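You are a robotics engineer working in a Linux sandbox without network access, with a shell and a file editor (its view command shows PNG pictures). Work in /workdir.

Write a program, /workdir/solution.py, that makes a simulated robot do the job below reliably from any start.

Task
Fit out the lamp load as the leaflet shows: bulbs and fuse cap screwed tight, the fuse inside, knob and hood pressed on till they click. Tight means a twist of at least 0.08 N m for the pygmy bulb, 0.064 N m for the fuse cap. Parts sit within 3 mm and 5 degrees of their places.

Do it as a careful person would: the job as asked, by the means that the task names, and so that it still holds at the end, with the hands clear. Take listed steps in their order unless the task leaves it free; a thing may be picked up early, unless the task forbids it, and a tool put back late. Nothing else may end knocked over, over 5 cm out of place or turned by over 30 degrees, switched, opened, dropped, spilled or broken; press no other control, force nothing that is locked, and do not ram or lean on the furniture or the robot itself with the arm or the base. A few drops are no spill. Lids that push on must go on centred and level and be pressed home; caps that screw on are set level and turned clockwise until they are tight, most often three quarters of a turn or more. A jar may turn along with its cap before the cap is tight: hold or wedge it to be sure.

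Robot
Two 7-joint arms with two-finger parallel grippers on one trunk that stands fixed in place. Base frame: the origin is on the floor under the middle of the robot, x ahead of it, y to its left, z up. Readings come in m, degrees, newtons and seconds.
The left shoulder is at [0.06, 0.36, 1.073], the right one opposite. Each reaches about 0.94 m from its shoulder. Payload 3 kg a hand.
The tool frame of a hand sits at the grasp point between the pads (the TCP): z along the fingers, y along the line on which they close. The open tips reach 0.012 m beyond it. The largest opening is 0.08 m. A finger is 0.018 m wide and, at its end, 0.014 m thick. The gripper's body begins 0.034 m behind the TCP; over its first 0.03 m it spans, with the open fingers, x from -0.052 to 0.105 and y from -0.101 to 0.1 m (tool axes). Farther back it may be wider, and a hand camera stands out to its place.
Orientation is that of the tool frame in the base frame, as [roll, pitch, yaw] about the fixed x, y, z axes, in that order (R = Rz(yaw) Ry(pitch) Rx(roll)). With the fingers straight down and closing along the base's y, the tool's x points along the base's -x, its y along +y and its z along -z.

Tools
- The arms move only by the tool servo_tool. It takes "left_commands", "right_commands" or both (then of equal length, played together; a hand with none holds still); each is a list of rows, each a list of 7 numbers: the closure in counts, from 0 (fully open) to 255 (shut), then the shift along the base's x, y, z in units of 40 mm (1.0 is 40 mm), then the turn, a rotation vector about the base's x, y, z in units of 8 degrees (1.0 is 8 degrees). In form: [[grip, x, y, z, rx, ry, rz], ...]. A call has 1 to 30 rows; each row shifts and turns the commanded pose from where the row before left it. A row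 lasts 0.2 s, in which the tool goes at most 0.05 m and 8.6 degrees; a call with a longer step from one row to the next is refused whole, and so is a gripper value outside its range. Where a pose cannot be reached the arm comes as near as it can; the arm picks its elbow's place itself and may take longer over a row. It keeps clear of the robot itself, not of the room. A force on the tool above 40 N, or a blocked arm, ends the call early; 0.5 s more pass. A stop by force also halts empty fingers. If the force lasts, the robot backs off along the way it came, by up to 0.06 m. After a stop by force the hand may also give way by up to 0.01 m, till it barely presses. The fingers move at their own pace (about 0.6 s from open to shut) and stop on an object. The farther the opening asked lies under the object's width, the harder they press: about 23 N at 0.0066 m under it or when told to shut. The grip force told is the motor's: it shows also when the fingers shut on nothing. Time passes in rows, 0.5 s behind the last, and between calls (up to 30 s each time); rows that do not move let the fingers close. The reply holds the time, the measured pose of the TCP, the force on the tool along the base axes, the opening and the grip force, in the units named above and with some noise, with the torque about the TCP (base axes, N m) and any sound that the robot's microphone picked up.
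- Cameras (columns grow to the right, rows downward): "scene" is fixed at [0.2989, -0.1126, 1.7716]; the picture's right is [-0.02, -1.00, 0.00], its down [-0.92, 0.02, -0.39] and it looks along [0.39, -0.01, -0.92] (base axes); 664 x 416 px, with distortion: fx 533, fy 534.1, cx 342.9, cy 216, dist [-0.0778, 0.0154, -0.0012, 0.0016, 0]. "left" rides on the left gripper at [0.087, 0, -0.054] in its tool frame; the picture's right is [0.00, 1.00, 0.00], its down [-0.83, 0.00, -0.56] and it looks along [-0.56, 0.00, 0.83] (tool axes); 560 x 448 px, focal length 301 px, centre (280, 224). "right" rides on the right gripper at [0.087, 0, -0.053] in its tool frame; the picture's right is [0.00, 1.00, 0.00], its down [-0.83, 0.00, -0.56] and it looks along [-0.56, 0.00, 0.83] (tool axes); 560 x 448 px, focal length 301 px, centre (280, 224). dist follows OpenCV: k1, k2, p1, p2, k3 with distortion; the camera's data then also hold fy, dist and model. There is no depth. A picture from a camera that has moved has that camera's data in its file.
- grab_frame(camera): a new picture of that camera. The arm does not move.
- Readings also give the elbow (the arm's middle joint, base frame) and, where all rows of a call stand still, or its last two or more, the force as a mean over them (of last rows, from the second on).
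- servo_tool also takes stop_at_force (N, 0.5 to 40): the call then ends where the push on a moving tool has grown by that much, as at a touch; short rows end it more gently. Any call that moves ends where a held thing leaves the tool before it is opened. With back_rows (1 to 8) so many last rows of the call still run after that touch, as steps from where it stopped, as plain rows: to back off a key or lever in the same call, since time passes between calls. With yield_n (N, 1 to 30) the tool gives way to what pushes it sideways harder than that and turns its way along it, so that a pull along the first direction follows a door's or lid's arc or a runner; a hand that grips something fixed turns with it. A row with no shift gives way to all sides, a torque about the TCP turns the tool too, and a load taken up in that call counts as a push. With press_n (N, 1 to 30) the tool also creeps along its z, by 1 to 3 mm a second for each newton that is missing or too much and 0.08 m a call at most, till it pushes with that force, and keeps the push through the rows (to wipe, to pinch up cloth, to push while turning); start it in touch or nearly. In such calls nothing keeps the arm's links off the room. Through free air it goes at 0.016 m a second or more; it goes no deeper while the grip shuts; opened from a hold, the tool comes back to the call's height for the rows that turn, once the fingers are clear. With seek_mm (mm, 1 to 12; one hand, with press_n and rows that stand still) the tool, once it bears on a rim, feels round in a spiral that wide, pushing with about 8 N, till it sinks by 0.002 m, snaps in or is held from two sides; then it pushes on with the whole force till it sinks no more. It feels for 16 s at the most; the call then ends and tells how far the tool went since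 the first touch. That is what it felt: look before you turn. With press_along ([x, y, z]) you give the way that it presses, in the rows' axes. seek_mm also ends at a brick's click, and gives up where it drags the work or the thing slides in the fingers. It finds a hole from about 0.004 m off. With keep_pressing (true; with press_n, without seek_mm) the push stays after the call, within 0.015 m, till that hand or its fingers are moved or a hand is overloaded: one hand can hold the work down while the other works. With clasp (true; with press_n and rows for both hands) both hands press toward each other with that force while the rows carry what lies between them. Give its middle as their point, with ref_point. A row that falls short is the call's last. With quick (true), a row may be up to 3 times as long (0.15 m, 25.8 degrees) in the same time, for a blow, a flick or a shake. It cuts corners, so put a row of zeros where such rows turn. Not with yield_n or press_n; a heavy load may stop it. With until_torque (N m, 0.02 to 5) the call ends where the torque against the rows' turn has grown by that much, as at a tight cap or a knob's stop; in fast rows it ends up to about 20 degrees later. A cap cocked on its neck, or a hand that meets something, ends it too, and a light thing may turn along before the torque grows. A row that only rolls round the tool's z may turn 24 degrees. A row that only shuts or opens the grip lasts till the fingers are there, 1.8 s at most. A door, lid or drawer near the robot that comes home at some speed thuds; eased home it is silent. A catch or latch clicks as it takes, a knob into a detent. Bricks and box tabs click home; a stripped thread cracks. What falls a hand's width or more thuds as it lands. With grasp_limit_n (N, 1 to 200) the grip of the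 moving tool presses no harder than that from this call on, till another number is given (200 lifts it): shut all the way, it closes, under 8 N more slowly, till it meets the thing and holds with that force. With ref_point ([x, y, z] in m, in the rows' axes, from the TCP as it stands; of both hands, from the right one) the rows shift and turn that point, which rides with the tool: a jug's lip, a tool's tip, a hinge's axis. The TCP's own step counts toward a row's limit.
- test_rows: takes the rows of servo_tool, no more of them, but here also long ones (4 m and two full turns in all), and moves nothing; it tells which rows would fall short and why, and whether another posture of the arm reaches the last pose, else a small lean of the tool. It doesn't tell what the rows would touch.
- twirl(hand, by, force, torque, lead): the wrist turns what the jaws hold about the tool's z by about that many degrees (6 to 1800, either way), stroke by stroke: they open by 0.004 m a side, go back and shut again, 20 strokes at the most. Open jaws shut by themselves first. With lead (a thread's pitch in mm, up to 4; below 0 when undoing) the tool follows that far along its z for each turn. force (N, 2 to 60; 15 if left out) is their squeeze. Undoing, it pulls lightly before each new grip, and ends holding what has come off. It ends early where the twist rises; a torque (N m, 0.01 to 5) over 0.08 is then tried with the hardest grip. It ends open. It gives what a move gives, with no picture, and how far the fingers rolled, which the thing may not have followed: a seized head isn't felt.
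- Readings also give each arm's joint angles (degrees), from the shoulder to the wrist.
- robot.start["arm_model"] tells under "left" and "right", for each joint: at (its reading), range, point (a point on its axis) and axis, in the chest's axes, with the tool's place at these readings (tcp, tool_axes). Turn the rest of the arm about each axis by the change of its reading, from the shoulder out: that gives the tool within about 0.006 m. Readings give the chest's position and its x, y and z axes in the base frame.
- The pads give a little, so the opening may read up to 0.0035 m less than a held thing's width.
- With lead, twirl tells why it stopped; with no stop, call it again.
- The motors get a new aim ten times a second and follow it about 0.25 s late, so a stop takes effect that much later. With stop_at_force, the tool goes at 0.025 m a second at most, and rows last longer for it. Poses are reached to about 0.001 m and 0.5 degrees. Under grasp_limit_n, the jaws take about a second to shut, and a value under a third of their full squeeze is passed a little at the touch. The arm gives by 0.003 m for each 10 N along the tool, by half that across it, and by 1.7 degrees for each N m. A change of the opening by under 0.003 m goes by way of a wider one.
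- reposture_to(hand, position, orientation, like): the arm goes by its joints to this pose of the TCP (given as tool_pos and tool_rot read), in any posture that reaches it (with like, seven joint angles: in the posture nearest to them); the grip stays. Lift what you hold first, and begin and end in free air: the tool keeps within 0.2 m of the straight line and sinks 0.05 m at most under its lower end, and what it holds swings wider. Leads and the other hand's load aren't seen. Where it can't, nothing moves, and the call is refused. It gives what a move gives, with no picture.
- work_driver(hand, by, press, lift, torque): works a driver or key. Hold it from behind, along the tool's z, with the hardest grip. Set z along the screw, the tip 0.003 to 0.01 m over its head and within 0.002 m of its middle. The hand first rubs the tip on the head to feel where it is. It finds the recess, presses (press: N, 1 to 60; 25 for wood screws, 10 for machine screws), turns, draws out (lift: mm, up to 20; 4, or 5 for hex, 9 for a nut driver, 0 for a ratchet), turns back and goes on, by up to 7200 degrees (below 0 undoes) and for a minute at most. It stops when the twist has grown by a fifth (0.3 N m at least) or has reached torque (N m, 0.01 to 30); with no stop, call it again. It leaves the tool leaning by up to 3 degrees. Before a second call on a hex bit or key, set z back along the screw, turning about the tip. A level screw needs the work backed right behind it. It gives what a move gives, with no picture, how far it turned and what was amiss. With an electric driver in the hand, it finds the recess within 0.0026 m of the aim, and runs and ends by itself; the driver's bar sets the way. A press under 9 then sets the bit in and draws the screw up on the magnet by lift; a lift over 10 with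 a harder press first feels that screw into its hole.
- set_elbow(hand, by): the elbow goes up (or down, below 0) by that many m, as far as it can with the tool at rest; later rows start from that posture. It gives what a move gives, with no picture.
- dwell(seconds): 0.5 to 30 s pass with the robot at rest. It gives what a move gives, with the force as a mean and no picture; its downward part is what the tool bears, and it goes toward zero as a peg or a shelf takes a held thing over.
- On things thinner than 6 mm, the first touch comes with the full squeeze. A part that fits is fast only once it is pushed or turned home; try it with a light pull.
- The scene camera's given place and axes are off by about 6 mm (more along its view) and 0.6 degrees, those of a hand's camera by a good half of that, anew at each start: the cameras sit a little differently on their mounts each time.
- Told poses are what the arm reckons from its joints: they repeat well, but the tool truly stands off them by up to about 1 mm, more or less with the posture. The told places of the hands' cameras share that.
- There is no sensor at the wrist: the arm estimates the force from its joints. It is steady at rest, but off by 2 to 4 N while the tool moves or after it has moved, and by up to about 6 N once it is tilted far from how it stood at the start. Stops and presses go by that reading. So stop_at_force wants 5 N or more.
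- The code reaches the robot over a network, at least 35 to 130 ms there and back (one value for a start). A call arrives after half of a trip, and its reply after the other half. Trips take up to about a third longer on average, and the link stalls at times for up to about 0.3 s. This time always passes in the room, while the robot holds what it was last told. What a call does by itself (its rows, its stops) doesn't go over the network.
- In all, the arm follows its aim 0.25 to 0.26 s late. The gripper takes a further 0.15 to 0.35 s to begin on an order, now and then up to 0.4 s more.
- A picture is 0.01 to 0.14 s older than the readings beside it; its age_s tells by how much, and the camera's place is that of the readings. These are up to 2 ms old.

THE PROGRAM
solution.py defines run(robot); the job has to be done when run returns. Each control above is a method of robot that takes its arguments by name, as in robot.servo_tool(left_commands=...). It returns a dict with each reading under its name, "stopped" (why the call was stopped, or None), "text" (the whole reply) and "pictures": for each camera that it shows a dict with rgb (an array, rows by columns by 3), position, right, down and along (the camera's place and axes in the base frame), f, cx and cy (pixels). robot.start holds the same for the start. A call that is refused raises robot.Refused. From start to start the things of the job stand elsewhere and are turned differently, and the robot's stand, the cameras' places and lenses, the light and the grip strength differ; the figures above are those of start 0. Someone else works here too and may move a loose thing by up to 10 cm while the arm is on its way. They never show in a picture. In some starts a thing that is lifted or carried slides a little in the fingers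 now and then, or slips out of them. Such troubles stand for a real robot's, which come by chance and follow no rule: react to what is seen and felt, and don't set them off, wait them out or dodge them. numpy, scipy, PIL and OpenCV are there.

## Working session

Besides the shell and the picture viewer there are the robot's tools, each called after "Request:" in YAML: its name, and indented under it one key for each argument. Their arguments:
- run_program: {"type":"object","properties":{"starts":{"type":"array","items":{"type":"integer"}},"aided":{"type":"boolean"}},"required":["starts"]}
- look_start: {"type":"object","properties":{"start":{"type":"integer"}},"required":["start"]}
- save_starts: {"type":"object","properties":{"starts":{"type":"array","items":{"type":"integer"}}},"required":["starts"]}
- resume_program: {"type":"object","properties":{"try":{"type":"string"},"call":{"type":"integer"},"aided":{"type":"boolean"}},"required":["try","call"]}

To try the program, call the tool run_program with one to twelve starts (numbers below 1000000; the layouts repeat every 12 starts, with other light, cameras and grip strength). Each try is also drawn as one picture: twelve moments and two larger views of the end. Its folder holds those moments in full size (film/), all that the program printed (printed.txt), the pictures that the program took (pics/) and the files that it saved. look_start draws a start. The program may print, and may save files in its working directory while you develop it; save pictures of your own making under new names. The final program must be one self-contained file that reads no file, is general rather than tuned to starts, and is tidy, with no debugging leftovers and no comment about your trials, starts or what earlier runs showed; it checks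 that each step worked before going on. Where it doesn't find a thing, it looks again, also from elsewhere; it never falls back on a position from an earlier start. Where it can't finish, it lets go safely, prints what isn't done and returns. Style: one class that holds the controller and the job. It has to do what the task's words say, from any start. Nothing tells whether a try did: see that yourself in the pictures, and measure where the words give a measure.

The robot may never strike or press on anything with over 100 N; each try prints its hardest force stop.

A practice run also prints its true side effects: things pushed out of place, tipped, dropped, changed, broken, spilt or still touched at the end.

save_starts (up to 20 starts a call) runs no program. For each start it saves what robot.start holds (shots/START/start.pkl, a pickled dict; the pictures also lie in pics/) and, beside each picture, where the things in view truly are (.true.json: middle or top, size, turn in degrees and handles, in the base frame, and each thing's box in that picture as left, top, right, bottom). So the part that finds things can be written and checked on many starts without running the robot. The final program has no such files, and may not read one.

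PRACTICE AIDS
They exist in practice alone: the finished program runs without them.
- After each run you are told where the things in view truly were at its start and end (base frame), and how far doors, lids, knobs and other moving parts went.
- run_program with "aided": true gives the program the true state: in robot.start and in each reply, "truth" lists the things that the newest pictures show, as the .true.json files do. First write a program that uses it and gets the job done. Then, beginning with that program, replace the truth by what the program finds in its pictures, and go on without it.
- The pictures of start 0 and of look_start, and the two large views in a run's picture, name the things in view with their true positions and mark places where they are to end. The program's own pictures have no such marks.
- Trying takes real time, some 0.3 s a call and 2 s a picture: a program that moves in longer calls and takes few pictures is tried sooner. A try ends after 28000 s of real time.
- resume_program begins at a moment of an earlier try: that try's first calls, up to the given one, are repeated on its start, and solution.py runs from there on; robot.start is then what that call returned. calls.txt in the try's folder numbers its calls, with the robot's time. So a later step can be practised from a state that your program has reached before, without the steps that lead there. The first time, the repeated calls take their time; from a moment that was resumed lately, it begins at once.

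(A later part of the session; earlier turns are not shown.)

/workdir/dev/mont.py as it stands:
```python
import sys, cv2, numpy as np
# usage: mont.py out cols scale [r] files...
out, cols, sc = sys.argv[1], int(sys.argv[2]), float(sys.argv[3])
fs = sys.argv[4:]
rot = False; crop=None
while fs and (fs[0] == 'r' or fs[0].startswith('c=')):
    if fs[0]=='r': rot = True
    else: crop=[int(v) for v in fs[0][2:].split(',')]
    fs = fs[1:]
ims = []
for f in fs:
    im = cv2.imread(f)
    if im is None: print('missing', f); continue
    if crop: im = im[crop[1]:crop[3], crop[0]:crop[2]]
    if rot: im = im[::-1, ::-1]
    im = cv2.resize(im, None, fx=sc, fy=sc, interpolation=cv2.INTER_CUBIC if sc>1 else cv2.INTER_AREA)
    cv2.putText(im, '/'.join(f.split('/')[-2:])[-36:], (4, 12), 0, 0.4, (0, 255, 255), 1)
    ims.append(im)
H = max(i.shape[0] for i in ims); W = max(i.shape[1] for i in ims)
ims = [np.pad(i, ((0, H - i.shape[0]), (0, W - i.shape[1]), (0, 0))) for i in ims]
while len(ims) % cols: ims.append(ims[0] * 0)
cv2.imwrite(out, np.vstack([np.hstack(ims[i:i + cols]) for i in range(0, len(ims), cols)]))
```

```bash
cd /workdir/runs/004_start0; head -20 printed.txt | cut -c1-420;  python3 ../../dev/mont.py /tmp/a.png 4 0.8 r v0[0-9].png v1[0-9].png;  python3 ../../dev/mont.py /tmp/b.png 3 1.1 r h?.png
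```

```text
[0.8165, 0.104, 0.83] 0 0 every row is in reach ['stopped', 'text', 'every row is in reach', 'pictures']
[0.8165, 0.104, 0.83] -22 15 every row is in reach ['stopped', 'text', 'every row is in reach', 'pictures']
[0.8165, 0.06, 0.83] 0 0 left hand would fall short: row 1 (row 1: the arm is stretched; short by 0.008 m and 0.0 degrees; no clear posture reaches the last pose from here; it does with the tool turned by [0.0, -30.0, 0.0] degrees about the base axes) ['stopped', 'text', 'left hand would fall short', 'pictures']
[0.8165, 0.06, 0.83] -22 15 every row is in reach ['stopped', 'text', 'every row is in reach', 'pictures']
[0.8165, 0.016, 0.83] 0 0 left hand would fall short: row 1 (row 1: the arm is stretched; short by 0.03 m and 0.0 degrees; no clear posture reaches the last pose from here; it does with the tool turned by [0.0, -30.0, 0.0] degrees about the base axes) ['stopped', 'text', 'left hand would fall short', 'pictures']
[0.8165, 0.016, 0.83] -22 15 every row is in reach ['stopped', 'text', 'every row is in reach', 'pictures']
[0.765, 0.002, 0.8] 0 0 every row is in reach ['stopped', 'text', 'every row is in reach', 'pictures']
[0.765, 0.002, 0.8] -22 15 every row is in reach ['stopped', 'text', 'every row is in reach', 'pictures']
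0 t 4.8 left [0.7414, 0.061, 0.9351] [180.0, 0.0, -180.0] F [2.3, -0.5, -1.2] M [-0.02, 0.25, 0.05] w 0.0799 0.0 q [16.8, 43.9, 9.8, 73.8, -7.6, 62.9, 27.4] stop None pics [] wall 2.6
1 t 7.8 left [0.7693, 0.1049, 0.9329] [179.9, -0.1, 120.2] F [2.4, 2.0, 0.3] M [-0.21, 0.25, -0.09] w 0.0799 0.0 q [7.5, 47.5, 18.5, 69.7, -15.2, 65.2, -33.0] stop None pics [] wall 2.2
2 t 11.2 left [0.7606, 0.0192, 0.9315] [-179.9, 0.2, -130.1] F [1.2, 1.8, -1.2] M [-0.26, 0.11, -0.11] w 0.0799 0.0 q [25.7, 53.1, 0.6, 57.6, -0.7, 69.1, 76.2] stop None pics [] wall 2.5
3 t 14.8 left [0.752, 0.0773, 0.875] [180.0, 14.9, 157.9] F [2.4, 0.3, -1.1] M [0.04, 0.23, -0.08] w 0.0799 0.0 q [12.3, 42.5, 11.5, 90.9, -13.3, 32.9, 8.0] stop None pics [] wall 1.5
4 t 18.4 left [0.7793, 0.1027, 0.8752] [-180.0, 14.8, 110.4] F [0.5, -0.1, -0.6] M [-0.02, 0.06, 0.12] w 0.0799 0.0 q [-3.8, 51.4, 29.0, 79.6, -14.3, 45.0, -46.5] stop None pics [] wall 0.8
5 t 23.4 left [0.7547, 0.0364, 0.8739] [-179.9, 14.8, -150.4] F [1.6, 2.0, -1.2] M [-0.25, 0.0, 0.06] w 0.0799 0.0 q [30.4, 48.3, -4.6, 77.7, -12.3, 46.6, 65.1] stop None pics [] wall 0.6
6 t 29.1 left [0.7996, 0.0852, 0.8917] [179.7, 0.0, 80.2] F [2.3, 1.0, -1.6] M [-0.14, 0.27, 0.0] w 0.0799 0.0 q [9.0, 61.0, 22.3, 52.5, -20.8, 69.4, -72.1] stop None pics [] wall 1.3
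7 t 33.2 left [0.7737, 0.1186, 0.8523] [-179.6, -0.2, 179.9] F [0.2, 1.2, -1.2] M [-0.21, 0.01, -0.08] w 0.0799 0.0 q [12.2, 52.5, 9.2, 71.3, -8.3, 57.0, 22.4] stop None pics [] wall 0.7
8 t 37.5 left [0.7692, 0.111, 0.8523] [179.8, 0.0, 119.9] F [1.1, 1.2, -0.7] M [-0.22, 0.02, 0.09] w 0.0799 0.2 q [7.0, 53.1, 18.0, 72.2, -17.3, 57.2, -32.5] stop None pics [] wall 0.7
9 t 41.9 left [0.7744, 0.0024, 0.853] [179.8, 0.1, 179.8] F [1.0, 0.0, 0.8] M [-0.08, 0.08, 0.06] w 0.0799 0.2 q [23.0, 67.3, 8.2, 43.8, -8.3, 69.4, 29.0] stop None pics [] wall 1.4
10 t 45.6 left [0.7635, 0.0029, 0.8522] [-179.6, 10.1, 140.1] F [2.1, 0.9, -1.4] M [-0.22, 0.25, -0.12] w 0.0799 0.0 q [14.6, 55.7, 17.4, 70.2, -15.3, 46.6, -6.9] stop None pics [] wall 0.7
11 t 48.7 left [0.81, 0.0628, 0.8628] [-180.0, 15.0, 160.1] F [1.4, 2.3, 0.0] M [-0.29, 0.19, -0.11] w 0.0799 0.1 q [14.0, 55.1, 11.1, 69.8, -13.7, 41.2, 8.5] stop None pics [] wall 0.9
```

View /tmp/a.png

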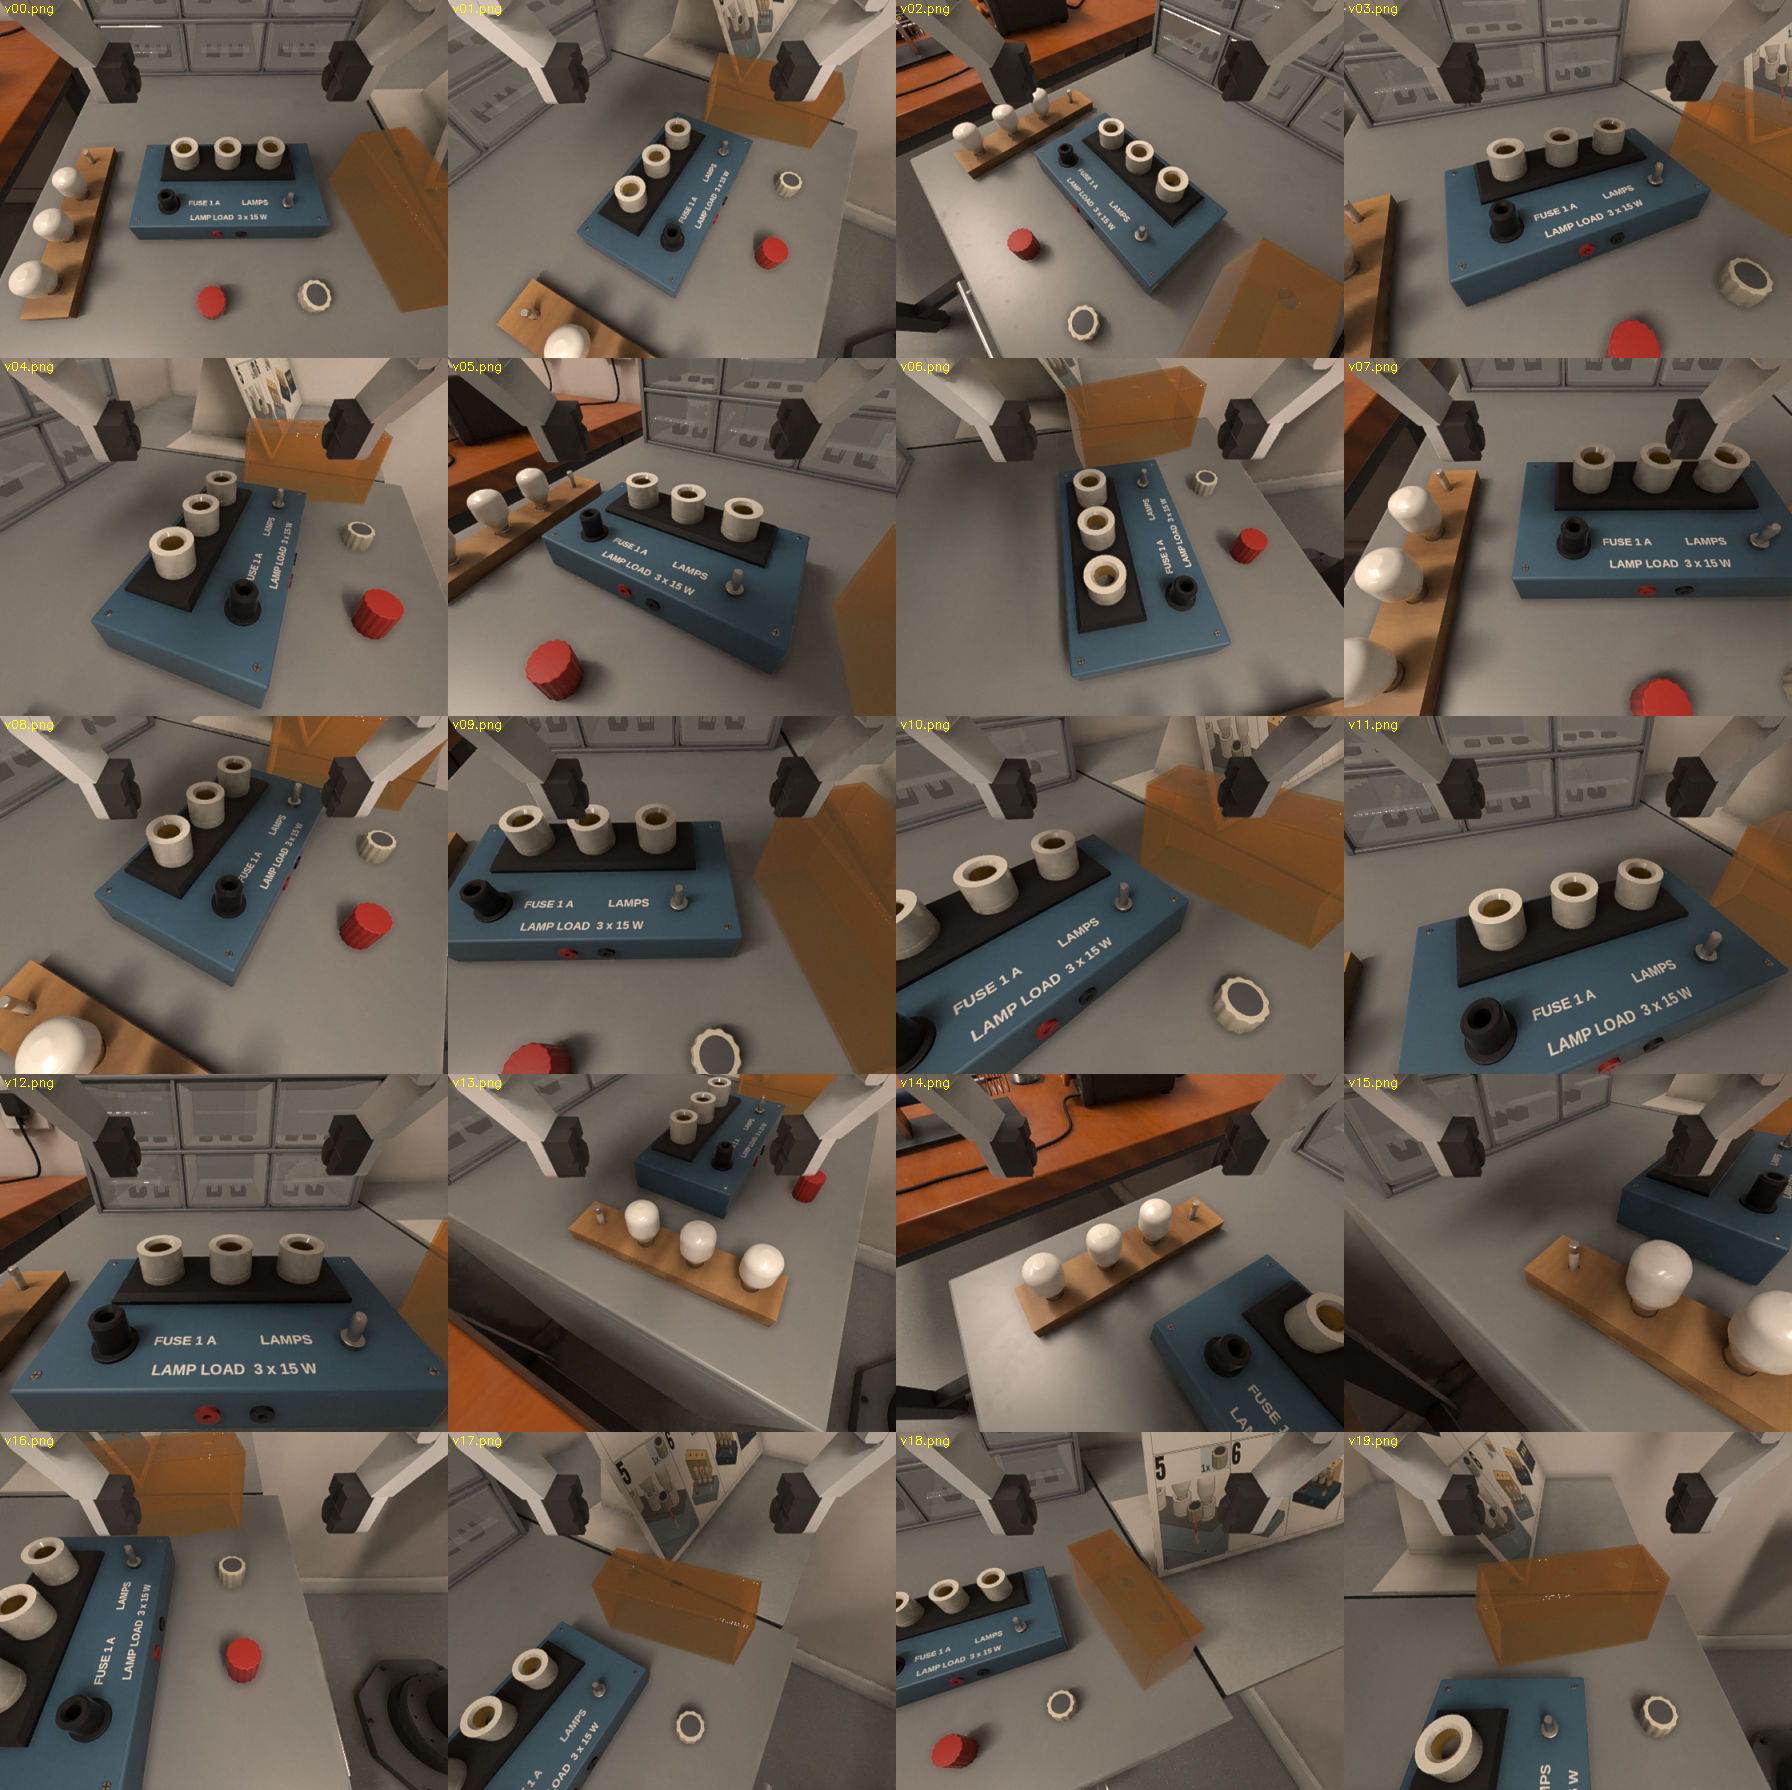

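View /tmp/b.png

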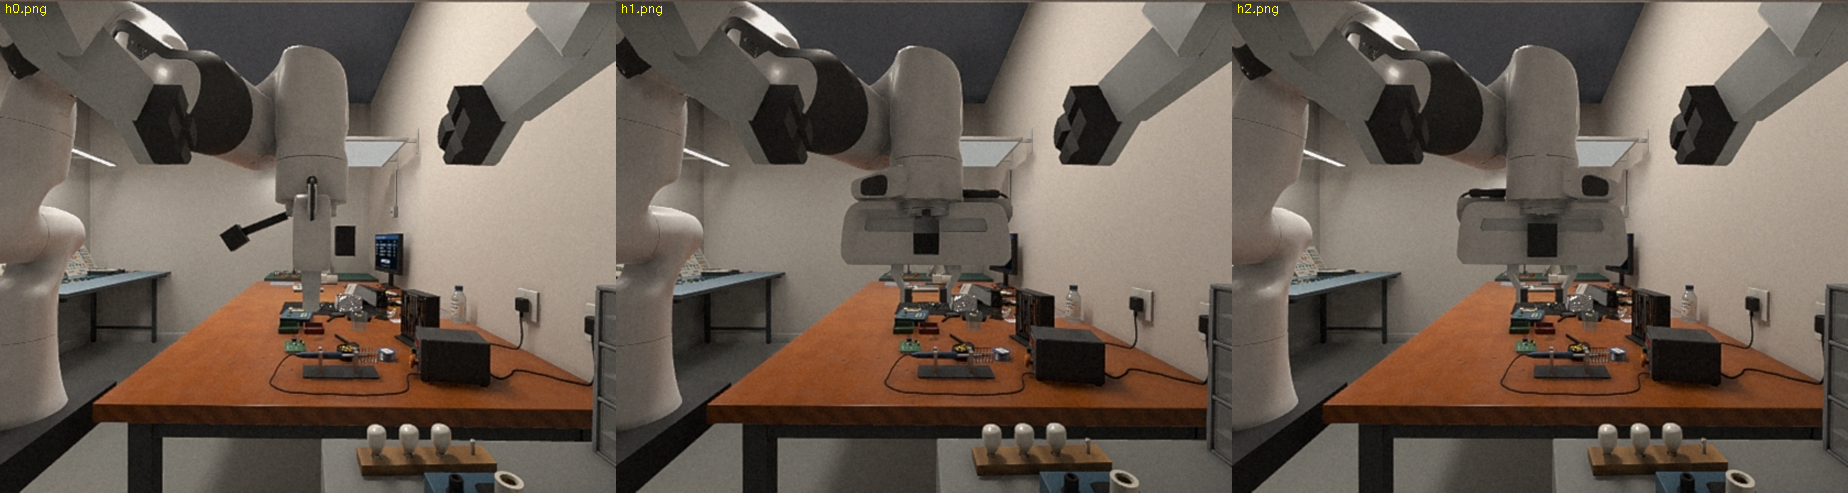

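```bash
cd /workdir; cat > dev/grid.py <<'EOF'
import pickle, sys, numpy as np, cv2
from scipy.spatial.transform import Rotation as Rot
def proj(p, P):
    d = np.asarray(P) - p['position']
    z = d @ p['along']
    return np.stack([p['cx'] + p['f'] * (d @ p['right']) / z, p['cy'] + p['f'] * (d @ p['down']) / z], -1)
def rect(name, hand, ax, off=0.0, ur=(-0.12,0.12), zr=(-0.16,0.06), s=4000):
    p, o = pickle.load(open(name, 'rb'))
    R = Rot.from_euler('xyz', o[hand + '_tool_rot'], degrees=True).as_matrix(); T = np.array(o[hand + '_tool_pos'])
    u, z = np.meshgrid(np.arange(ur[0], ur[1], 1 / s), np.arange(zr[0], zr[1], 1 / s))
    P = T + u[..., None] * R[:, ax] + z[..., None] * R[:, 2] + off * R[:, 1 - ax]
    uv = proj(p, P).astype(np.float32)
    im = cv2.remap(p['rgb'][:, :, ::-1], uv[..., 0], uv[..., 1], cv2.INTER_CUBIC)
    im = np.clip(im * 1.4, 0, 255).astype(np.uint8)
    for a in np.arange(np.ceil(ur[0]*100)/100, ur[1], 0.01):
        x = int((a - ur[0]) * s); cv2.line(im, (x, 0), (x, 9999), (0, 180, 0), 1) if round(a * 100) % 2 == 0 else None
        cv2.putText(im, '%d' % round(a * 1000), (x, 12), 0, 0.35, (0, 255, 255)) if round(a * 100) % 2 == 0 else None
    for a in np.arange(np.ceil(zr[0]*100)/100, zr[1], 0.01):
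        y = int((a - zr[0]) * s); cv2.line(im, (0, y), (9999, y), (0, 180, 0), 1) if round(a * 100) % 2 == 0 else None
        cv2.putText(im, '%d' % round(a * 1000), (0, y), 0, 0.35, (0, 255, 255)) if round(a * 100) % 2 == 0 else None
    return im
if __name__ == '__main__':
    a = rect('runs/004_start0/h0.pkl', 'left', 0); b = rect('runs/004_start0/h2.pkl', 'left', 1)
    cv2.imwrite('/tmp/a.png', np.hstack([a, b]))
EOF
python3 dev/grid.py
```

```text
Traceback (most recent call last):
  File "/workdir/dev/grid.py", line 23, in <module>
    a = rect('runs/004_start0/h0.pkl', 'left', 0); b = rect('runs/004_start0/h2.pkl', 'left', 1)
  File "/workdir/dev/grid.py", line 9, in rect
    R = Rot.from_euler('xyz', o[hand + '_tool_rot'], degrees=True).as_matrix(); T = np.array(o[hand + '_tool_pos'])
                              ~^^^^^^^^^^^^^^^^^^^^
KeyError: 'left_tool_rot'
```

View /tmp/a.png

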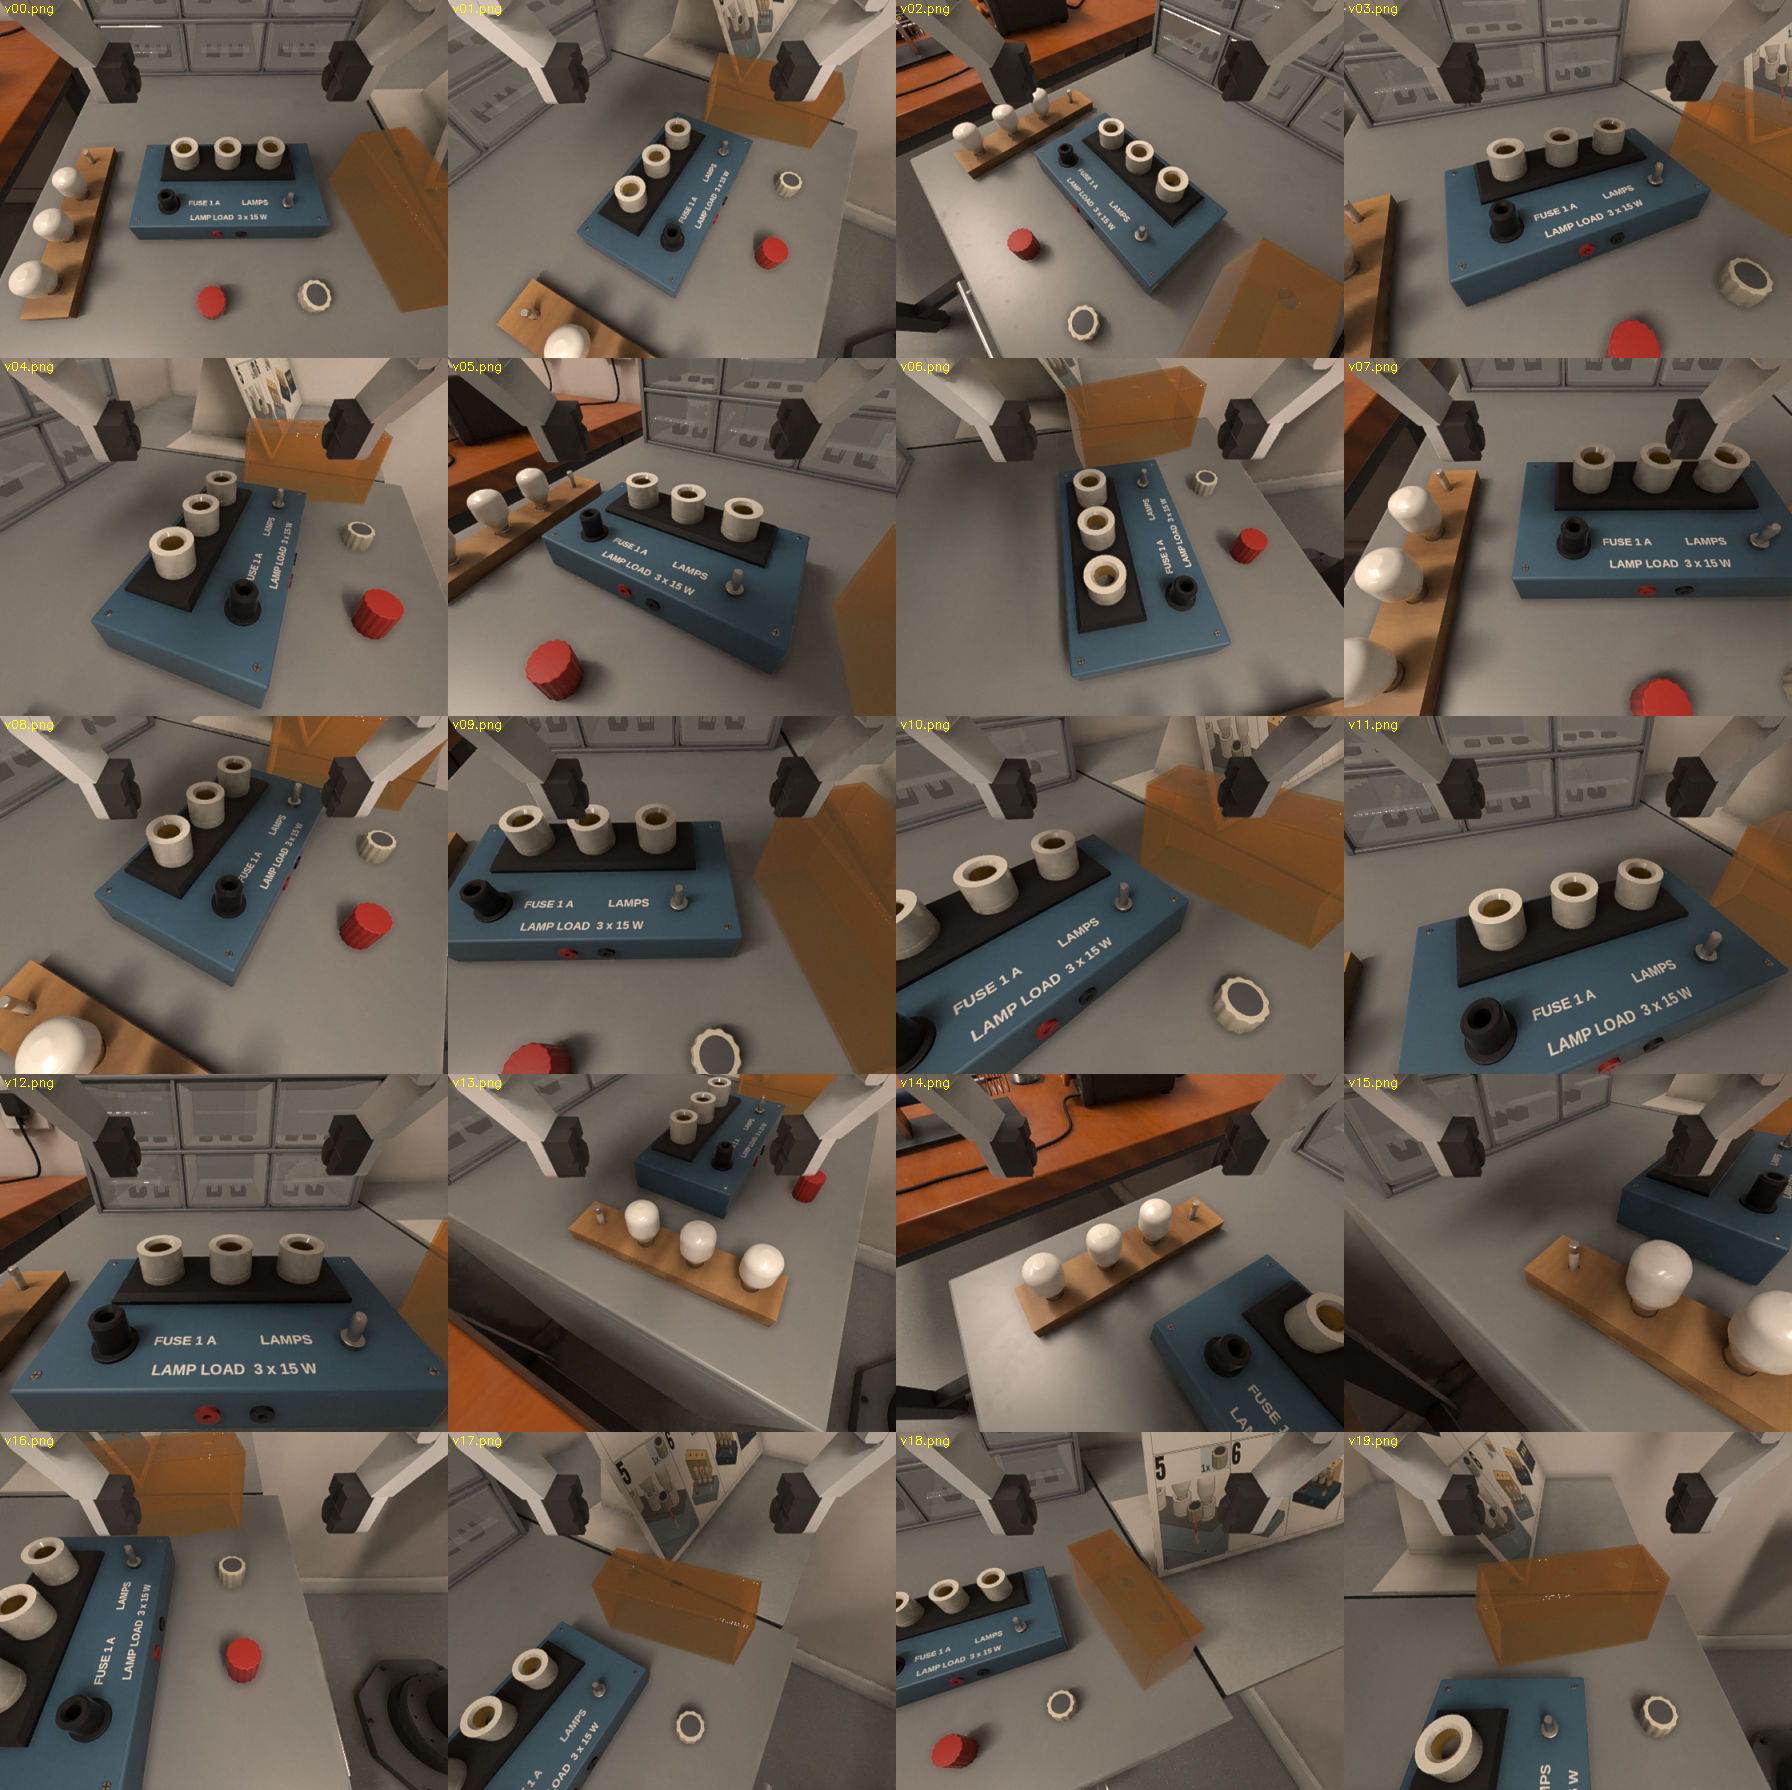

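```bash
cd /workdir; python3 -c "
import pickle
p,o=pickle.load(open('runs/004_start0/h0.pkl','rb'))
print(o); print({k:v for k,v in p.items() if k!='rgb'})
p,o=pickle.load(open('runs/004_start0/v05.pkl','rb'))
print(o); print({k:v for k,v in p.items() if k!='rgb'})
"
python3 - <<'EOF'
import re
s=open('/workdir/dev/grid.py').read()
s=s.replace("def rect(name, hand, ax,","def rect(name, pose, ax,").replace("o[hand + '_tool_rot']","pose[1]").replace("o[hand + '_tool_pos']","pose[0]")
s=s.replace("'left', 0)","([0.6,0.15,1.0],[180,0,180]), 0)").replace("'left', 1)","([0.6,0.15,1.0],[180,0,90]), 1)")
open('/workdir/dev/grid.py','w').write(s)
EOF
python3 dev/grid.py
```

```text
{'stopped': None, 'text': 'taken', 'taken': ''}
{'position': array([ 0.5994, -0.2496,  1.0571]), 'right': array([-1.    , -0.0041, -0.005 ]), 'down': array([-0.005 ,  0.0161,  0.9999]), 'along': array([-0.004 ,  0.9999, -0.0161]), 'f': 301.1, 'cx': 280.0, 'cy': 224.0, 'age_s': 0.038}
{'stopped': None, 'text': 'taken', 'taken': ''}
{'position': array([ 0.6703, -0.0115,  0.9028]), 'right': array([-0.4951,  0.8688, -0.0032]), 'down': array([0.5684, 0.3267, 0.7551]), 'along': array([ 0.6571,  0.372 , -0.6556]), 'f': 301.1, 'cx': 280.0, 'cy': 224.0, 'age_s': 0.034}
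```

View /tmp/a.png

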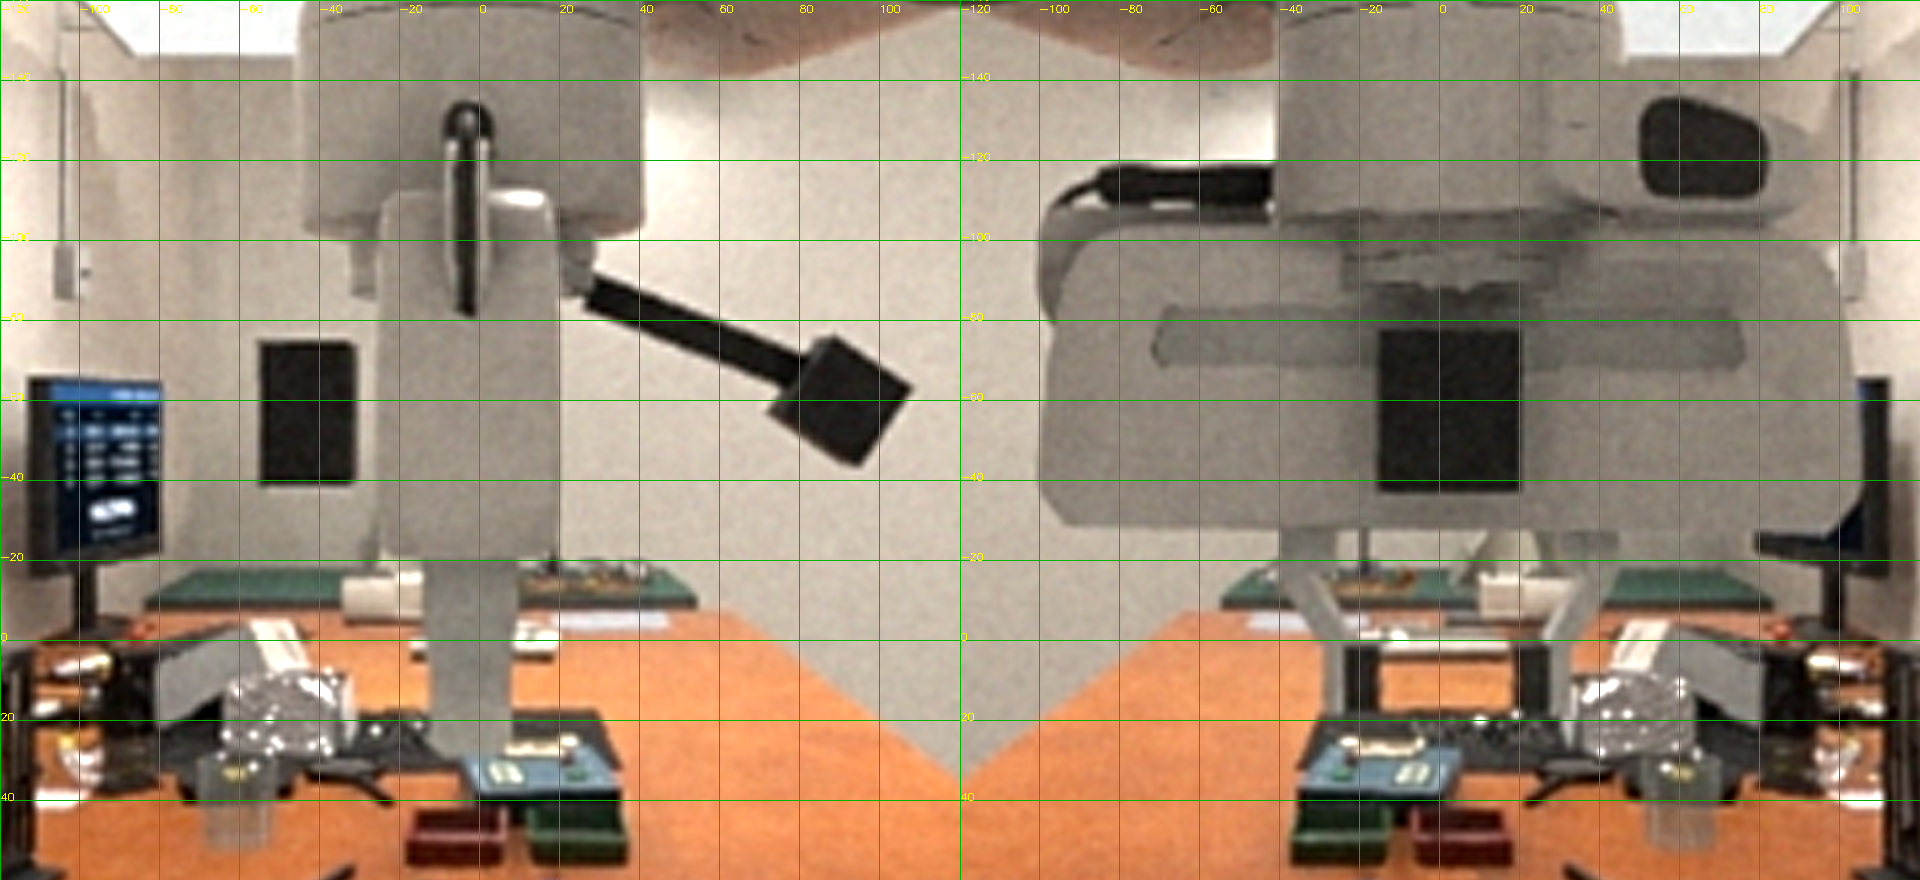

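```bash
cd /workdir; cat > dev/fit0.py <<'EOF'
import pickle, glob, numpy as np, cv2
from scipy.spatial.transform import Rotation as Rot
from scipy.optimize import least_squares
from scipy.ndimage import map_coordinates

def load(f):
    p = pickle.load(open(f, 'rb'))[0]
    A = np.array([p['right'], p['down'], p['along']]).T
    u, _, vt = np.linalg.svd(A); A = u @ vt
    return dict(img=p['rgb'], R=A, t=np.array(p['position']), f=p['f'], c=np.array([p['cx'], p['cy']]), name=f)
def cam(v, m):
    return v['R'] @ Rot.from_rotvec(m[3:6]).as_matrix(), v['t'] + v['R'] @ m[:3]
def proj(v, m, P):
    R, t = cam(v, m)
    q = (P - t) @ R
    f = v['f'] * (1 + (m[6] if len(m) > 6 else 0))
    r2 = (q[..., 0]**2 + q[..., 1]**2) / q[..., 2]**2
    k = 1 + (m[7] if len(m) > 7 else 0) * r2
    return v['c'] - 0.5 + f * k[..., None] * q[..., :2] / q[..., 2:]
def ring(x, y, z, r, n=48):
    a = np.arange(n) * 2 * np.pi / n
    return np.c_[x + r * np.cos(a), y + r * np.sin(a), np.full(n, z)]
def rect(x0, x1, y0, y1, z):
    return np.array([[x0, y0, z], [x1, y0, z], [x1, y1, z], [x0, y1, z]])
def outline(uv, step=3.0):
    h = cv2.convexHull(uv.astype(np.float32), returnPoints=False).ravel()
    a, b = h, np.roll(h, -1)
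    d = uv[b] - uv[a]; L = np.linalg.norm(d, axis=1) + 1e-9
    cum = np.r_[0, np.cumsum(L)]
    s = np.arange(step / 2, cum[-1], step)
    k = np.searchsorted(cum, s) - 1
    w = (s - cum[k]) / L[k]
    n = np.c_[d[k, 1], -d[k, 0]] / L[k, None]
    return a[k], b[k], w, n
def edges(img, p, n, rng):
    s = np.arange(-rng - 1, rng + 1.01, 0.25)
    t = np.c_[-n[:, 1], n[:, 0]]
    prof = 0
    for o in (-1, 0, 1):
        q = (p[:, None] + s[None, :, None] * n[:, None] + o * t[:, None]).astype(np.float32)
        prof = prof + cv2.remap(img, q[..., 0], q[..., 1], cv2.INTER_CUBIC) / 3
    g = np.linalg.norm(prof[:, 6:] - prof[:, :-6], axis=2); ss = s[3:-3]
    k = np.argmax(g * np.exp(-0.5 * (ss / rng)**2), 1)
    i = np.arange(len(k))
    for _ in range(3):
        k = np.clip(k, 1, len(ss) - 2)
        k = k + (g[i, k + 1] > g[i, k]) - 1 * (g[i, k - 1] > g[i, k])
    ok = (k > 0) & (k < len(ss) - 1); k = np.clip(k, 1, len(ss) - 2)
    den = g[i, k - 1] - 2 * g[i, k] + g[i, k + 1]
    off = ss[k] + 0.25 * np.clip(0.5 * (g[i, k - 1] - g[i, k + 1]) / np.minimum(den, -1e-6), -1, 1)
    return off, g[i, k] * ok

P0 = dict(top=0.035, hx=0.0525, hy=0.095, px0=-0.001, px1=0.048, py=0.0715, ph=0.006, sx=0.0225, sp=0.044, sr=0.0125, sz=0.065, si=0.009,
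          fx=-0.029, fy=0.058, fr=0.0075, fz=0.055, ffr=0.0105, ffz=0.002, fi=0.0035, kx=-0.029, ky=-0.058, kr=0.003, kz=0.054, kbr=0.0055, kbz=0.003, cx=0.795, cy=0.06, cz=0.74, yaw=0.0, py0=0.0, sy=0.0)
def pieces(q):
    out = {}
    for i in (-1, 0, 1):
        out['rim%d' % i] = ring(q['sx'], q['sy'] + i * q['sp'], q['sz'], q['sr'])
        out['sock%d' % i] = np.vstack([out['rim%d' % i], ring(q['sx'], q['sy'] + i * q['sp'], q['top'] + q['ph'], q['sr'])])
    out['holder'] = np.vstack([ring(q['fx'], q['fy'], q['fz'], q['fr']), ring(q['fx'], q['fy'], q['top'] + q['ffz'], q['fr'])])
    out['flange'] = np.vstack([ring(q['fx'], q['fy'], q['top'], q['ffr']), ring(q['fx'], q['fy'], q['top'] + q['ffz'], q['ffr'])])
    out['shaft'] = np.vstack([ring(q['kx'], q['ky'], q['kz'], q['kr'] * .8),ring(q['kx'], q['ky'], q['kz']-0.001, q['kr']), ring(q['kx'], q['ky'], q['top'] + q['kbz'], q['kr'])])
    out['bush'] = np.vstack([ring(q['kx'], q['ky'], q['top'], q['kbr']), ring(q['kx'], q['ky'], q['top'] + q['kbz'], q['kbr'])])
    out['plinth'] = np.vstack([rect(q['px0'], q['px1'], q['py0'] - q['py'], q['py0'] + q['py'], q['top'] + z) for z in (0, 0.002)] + [rect(q['px0']+.002, q['px1']-.002, q['py0'] - q['py']+.002, q['py0'] + q['py']-.002, q['top'] + q['ph'])])
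    out['case'] = np.vstack([rect(-q['hx'], q['hx'], -q['hy'], q['hy'], z) for z in (0, q['top'])])
    R = Rot.from_euler('z', q['yaw']).as_matrix()
    return {k: v @ R.T + [q['cx'], q['cy'], q['cz']] for k, v in out.items()}
OCC = {'holder': ['flange'], 'flange': ['holder'], 'shaft': ['bush'], 'bush': ['shaft'], 'plinth': ['sock-1', 'sock0', 'sock1', 'holder', 'shaft'], 'case': ['sock-1', 'sock0', 'sock1', 'plinth', 'holder']}
for i in (-1, 0, 1):
    OCC['sock%d' % i] = ['sock%d' % j for j in (-1, 0, 1) if j != i]; OCC['rim%d' % i] = OCC['sock%d' % i]
def inside(uv, p, m=1.5):
    h = cv2.convexHull(uv.astype(np.float32))
    return np.array([cv2.pointPolygonTest(h, (float(a), float(b)), True) > -m for a, b in p])
def run(views, q, m, free, mfree, rngs, perview=False):
    dv = np.zeros((len(views), 6))
    for rng in rngs:
        obs = []
        pc = pieces(q)
        for vi, v in enumerate(views):
            img = cv2.GaussianBlur(v['img'].astype(np.float32), (0, 0), 0.6)
            mm = m.copy(); mm[:6] += dv[vi]
            uvs = {k: proj(v, mm, P) for k, P in pc.items()}
            for k, uv in uvs.items():
                if np.abs(uv).max() > 3000: continue
                a, b, w, n = outline(uv, 5 if k in ('case',) else 3)
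                Pw = pc[k][a] * (1 - w[:, None]) + pc[k][b] * w[:, None]
                p = proj(v, mm, Pw)
                ok = (p[:, 0] > 8) & (p[:, 0] < 552) & (p[:, 1] > 8) & (p[:, 1] < 440) & ~((p[:, 1] > 315) & (np.abs(p[:, 0] - 280) > 100))
                for o in OCC[k]: ok &= ~inside(uvs[o], p)
                if ok.sum() == 0: continue
                off, g = edges(img, p[ok], n[ok], rng)
                good = g > 8
                idx = np.where(ok)[0][good]
                obs.append((vi, k, a[idx], b[idx], w[idx, None], n[idx], p[idx] + n[idx] * off[good, None]))
        def res(x, split=False):
            qq = dict(q); qq.update(zip(free, x[:len(free)]))
            mm = m.copy(); mm[mfree] = x[len(free):len(free) + len(mfree)]
            pc = pieces(qq); r = []
            d = x[len(free) + len(mfree):].reshape(-1, 6) if perview else dv
            cams = {}
            for vi, k, a, b, w, n, tgt in obs:
                m2 = mm.copy(); m2[:6] += d[vi]
                r.append(((proj(views[vi], m2, pc[k][a] * (1 - w) + pc[k][b] * w) - tgt) * n).sum(1))
            if split: return r
            if perview: r.append((d / [3e-4, 3e-4, 3e-4, 1e-3, 1e-3, 1e-3]).ravel())
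            return np.concatenate(r)
        x0 = np.r_[[q[k] for k in free], m[mfree], dv.ravel() if perview else []]
        s = least_squares(res, x0, loss='cauchy', f_scale=max(0.3, rng / 6), x_scale=1e-3, max_nfev=6)
        q.update(zip(free, s.x[:len(free)])); m[mfree] = s.x[len(free):len(free) + len(mfree)]
        if perview: dv = s.x[len(free) + len(mfree):].reshape(-1, 6)
        r = res(s.x, True)
        print(rng, 'med', np.median(np.abs(np.concatenate(r))).round(3), 'mount', (m[:3] * 1e3).round(2), np.degrees(m[3:6]).round(2), m[6:].round(4), flush=True)
    print({k: round(v * 1e3, 2) for k, v in q.items()})
    for vi in range(len(views)):
        print(vi, np.median(np.abs(np.concatenate([x for x, o in zip(r, obs) if o[0] == vi]))).round(2), end='; ')
    print()
    return q, m, dv
def draw(v, m, pcs, sc=3):
    im = cv2.resize(v['img'][:, :, ::-1], None, fx=sc, fy=sc, interpolation=cv2.INTER_CUBIC)
    for P in pcs:
        uv = (proj(v, m, P) + 0.5) * sc - 0.5
        if np.abs(uv).max() > 2e4: continue
        h = cv2.convexHull((uv * 16).astype(np.int32))
        cv2.polylines(im, [h], True, (0, 255, 0), 1, cv2.LINE_AA, 4)
    return im
if __name__ == '__main__':
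    views = [load('runs/004_start0/v%02d.pkl' % i) for i in list(range(13)) + [16, 17]]
    q = dict(P0); m = np.zeros(8)
    q, m, dv = run(views, q, m, ['cx', 'cy', 'cz', 'yaw'], list(range(6)), [8, 6, 4])
    free = [k for k in q if k not in ('fi', 'si', 'sz')]
    q, m, dv = run(views, q, m, free, list(range(6)), [5, 4, 3, 2, 2])
    pickle.dump((q, m), open('/tmp/fit0.pkl', 'wb'))
    cv2.imwrite('/tmp/a.png', draw(views[3], m, pieces(q).values())[::-1, ::-1])
EOF
time python3 dev/fit0.py
```

```text
8 med 1.152 mount [ 2.36 -1.88 -1.62] [0.08 0.18 0.59] [0. 0.]
6 med 0.944 mount [ 3.6  -2.92 -1.49] [-0.06 -0.08  0.64] [0. 0.]
4 med 0.883 mount [ 3.66 -3.1  -1.49] [-0.09 -0.09  0.63] [0. 0.]
{'top': 35.0, 'hx': 52.5, 'hy': 95.0, 'px0': -1.0, 'px1': 48.0, 'py': 71.5, 'ph': 6.0, 'sx': 22.5, 'sp': 44.0, 'sr': 12.5, 'sz': 65.0, 'si': 9.0, 'fx': -29.0, 'fy': 58.0, 'fr': 7.5, 'fz': 55.0, 'ffr': 10.5, 'ffz': 2.0, 'fi': 3.5, 'kx': -29.0, 'ky': -58.0, 'kr': 3.0, 'kz': 54.0, 'kbr': 5.5, 'kbz': 3.0, 'cx': np.float64(795.41), 'cy': np.float64(60.36), 'cz': np.float64(740.0), 'yaw': np.float64(1.67), 'py0': 0.0, 'sy': 0.0}
0 0.71; 1 0.5; 2 0.66; 3 0.77; 4 1.0; 5 0.89; 6 0.97; 7 1.04; 8 0.72; 9 0.91; 10 1.09; 11 0.92; 12 0.83; 13 1.16; 14 0.76; 
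5 med 0.417 mount [ 3.62 -2.3  -1.07] [-0.05 -0.09  0.67] [0. 0.]
4 med 0.32 mount [ 3.59 -2.15 -1.2 ] [-0.04 -0.09  0.69] [0. 0.]
3 med 0.294 mount [ 3.61 -2.16 -1.19] [-0.03 -0.1   0.69] [0. 0.]
2 med 0.278 mount [ 3.57 -2.18 -1.18] [-0.03 -0.1   0.69] [0. 0.]
2 med 0.274 mount [ 3.57 -2.15 -1.2 ] [-0.02 -0.1   0.69] [0. 0.]
{'top': np.float64(36.97), 'hx': np.float64(51.18), 'hy': np.float64(93.87), 'px0': np.float64(-1.45), 'px1': np.float64(44.27), 'py': np.float64(70.73), 'ph': np.float64(6.79), 'sx': np.float64(21.76), 'sp': np.float64(44.02), 'sr': np.float64(13.54), 'sz': 65.0, 'si': 9.0, 'fx': np.float64(-29.36), 'fy': np.float64(57.92), 'fr': np.float64(7.78), 'fz': np.float64(55.57), 'ffr': np.float64(10.9), 'ffz': np.float64(1.75), 'fi': 3.5, 'kx': np.float64(-29.46), 'ky': np.float64(-58.24), 'kr': np.float64(2.59), 'kz': np.float64(55.27), 'kbr': np.float64(5.23), 'kbz': np.float64(3.99), 'cx': np.float64(795.51), 'cy': np.float64(60.39), 'cz': np.float64(739.76), 'yaw': np.float64(0.2), 'py0': np.float64(-0.12), 'sy': np.float64(-0.24)}
0 0.43; 1 0.35; 2 0.24; 3 0.28; 4 0.2; 5 0.2; 6 0.52; 7 0.32; 8 0.17; 9 0.18; 10 0.19; 11 0.27; 12 0.42; 13 0.58; 14 0.16; 
real	0m8.266s
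user	0m11.641s
sys	0m0.176s
```

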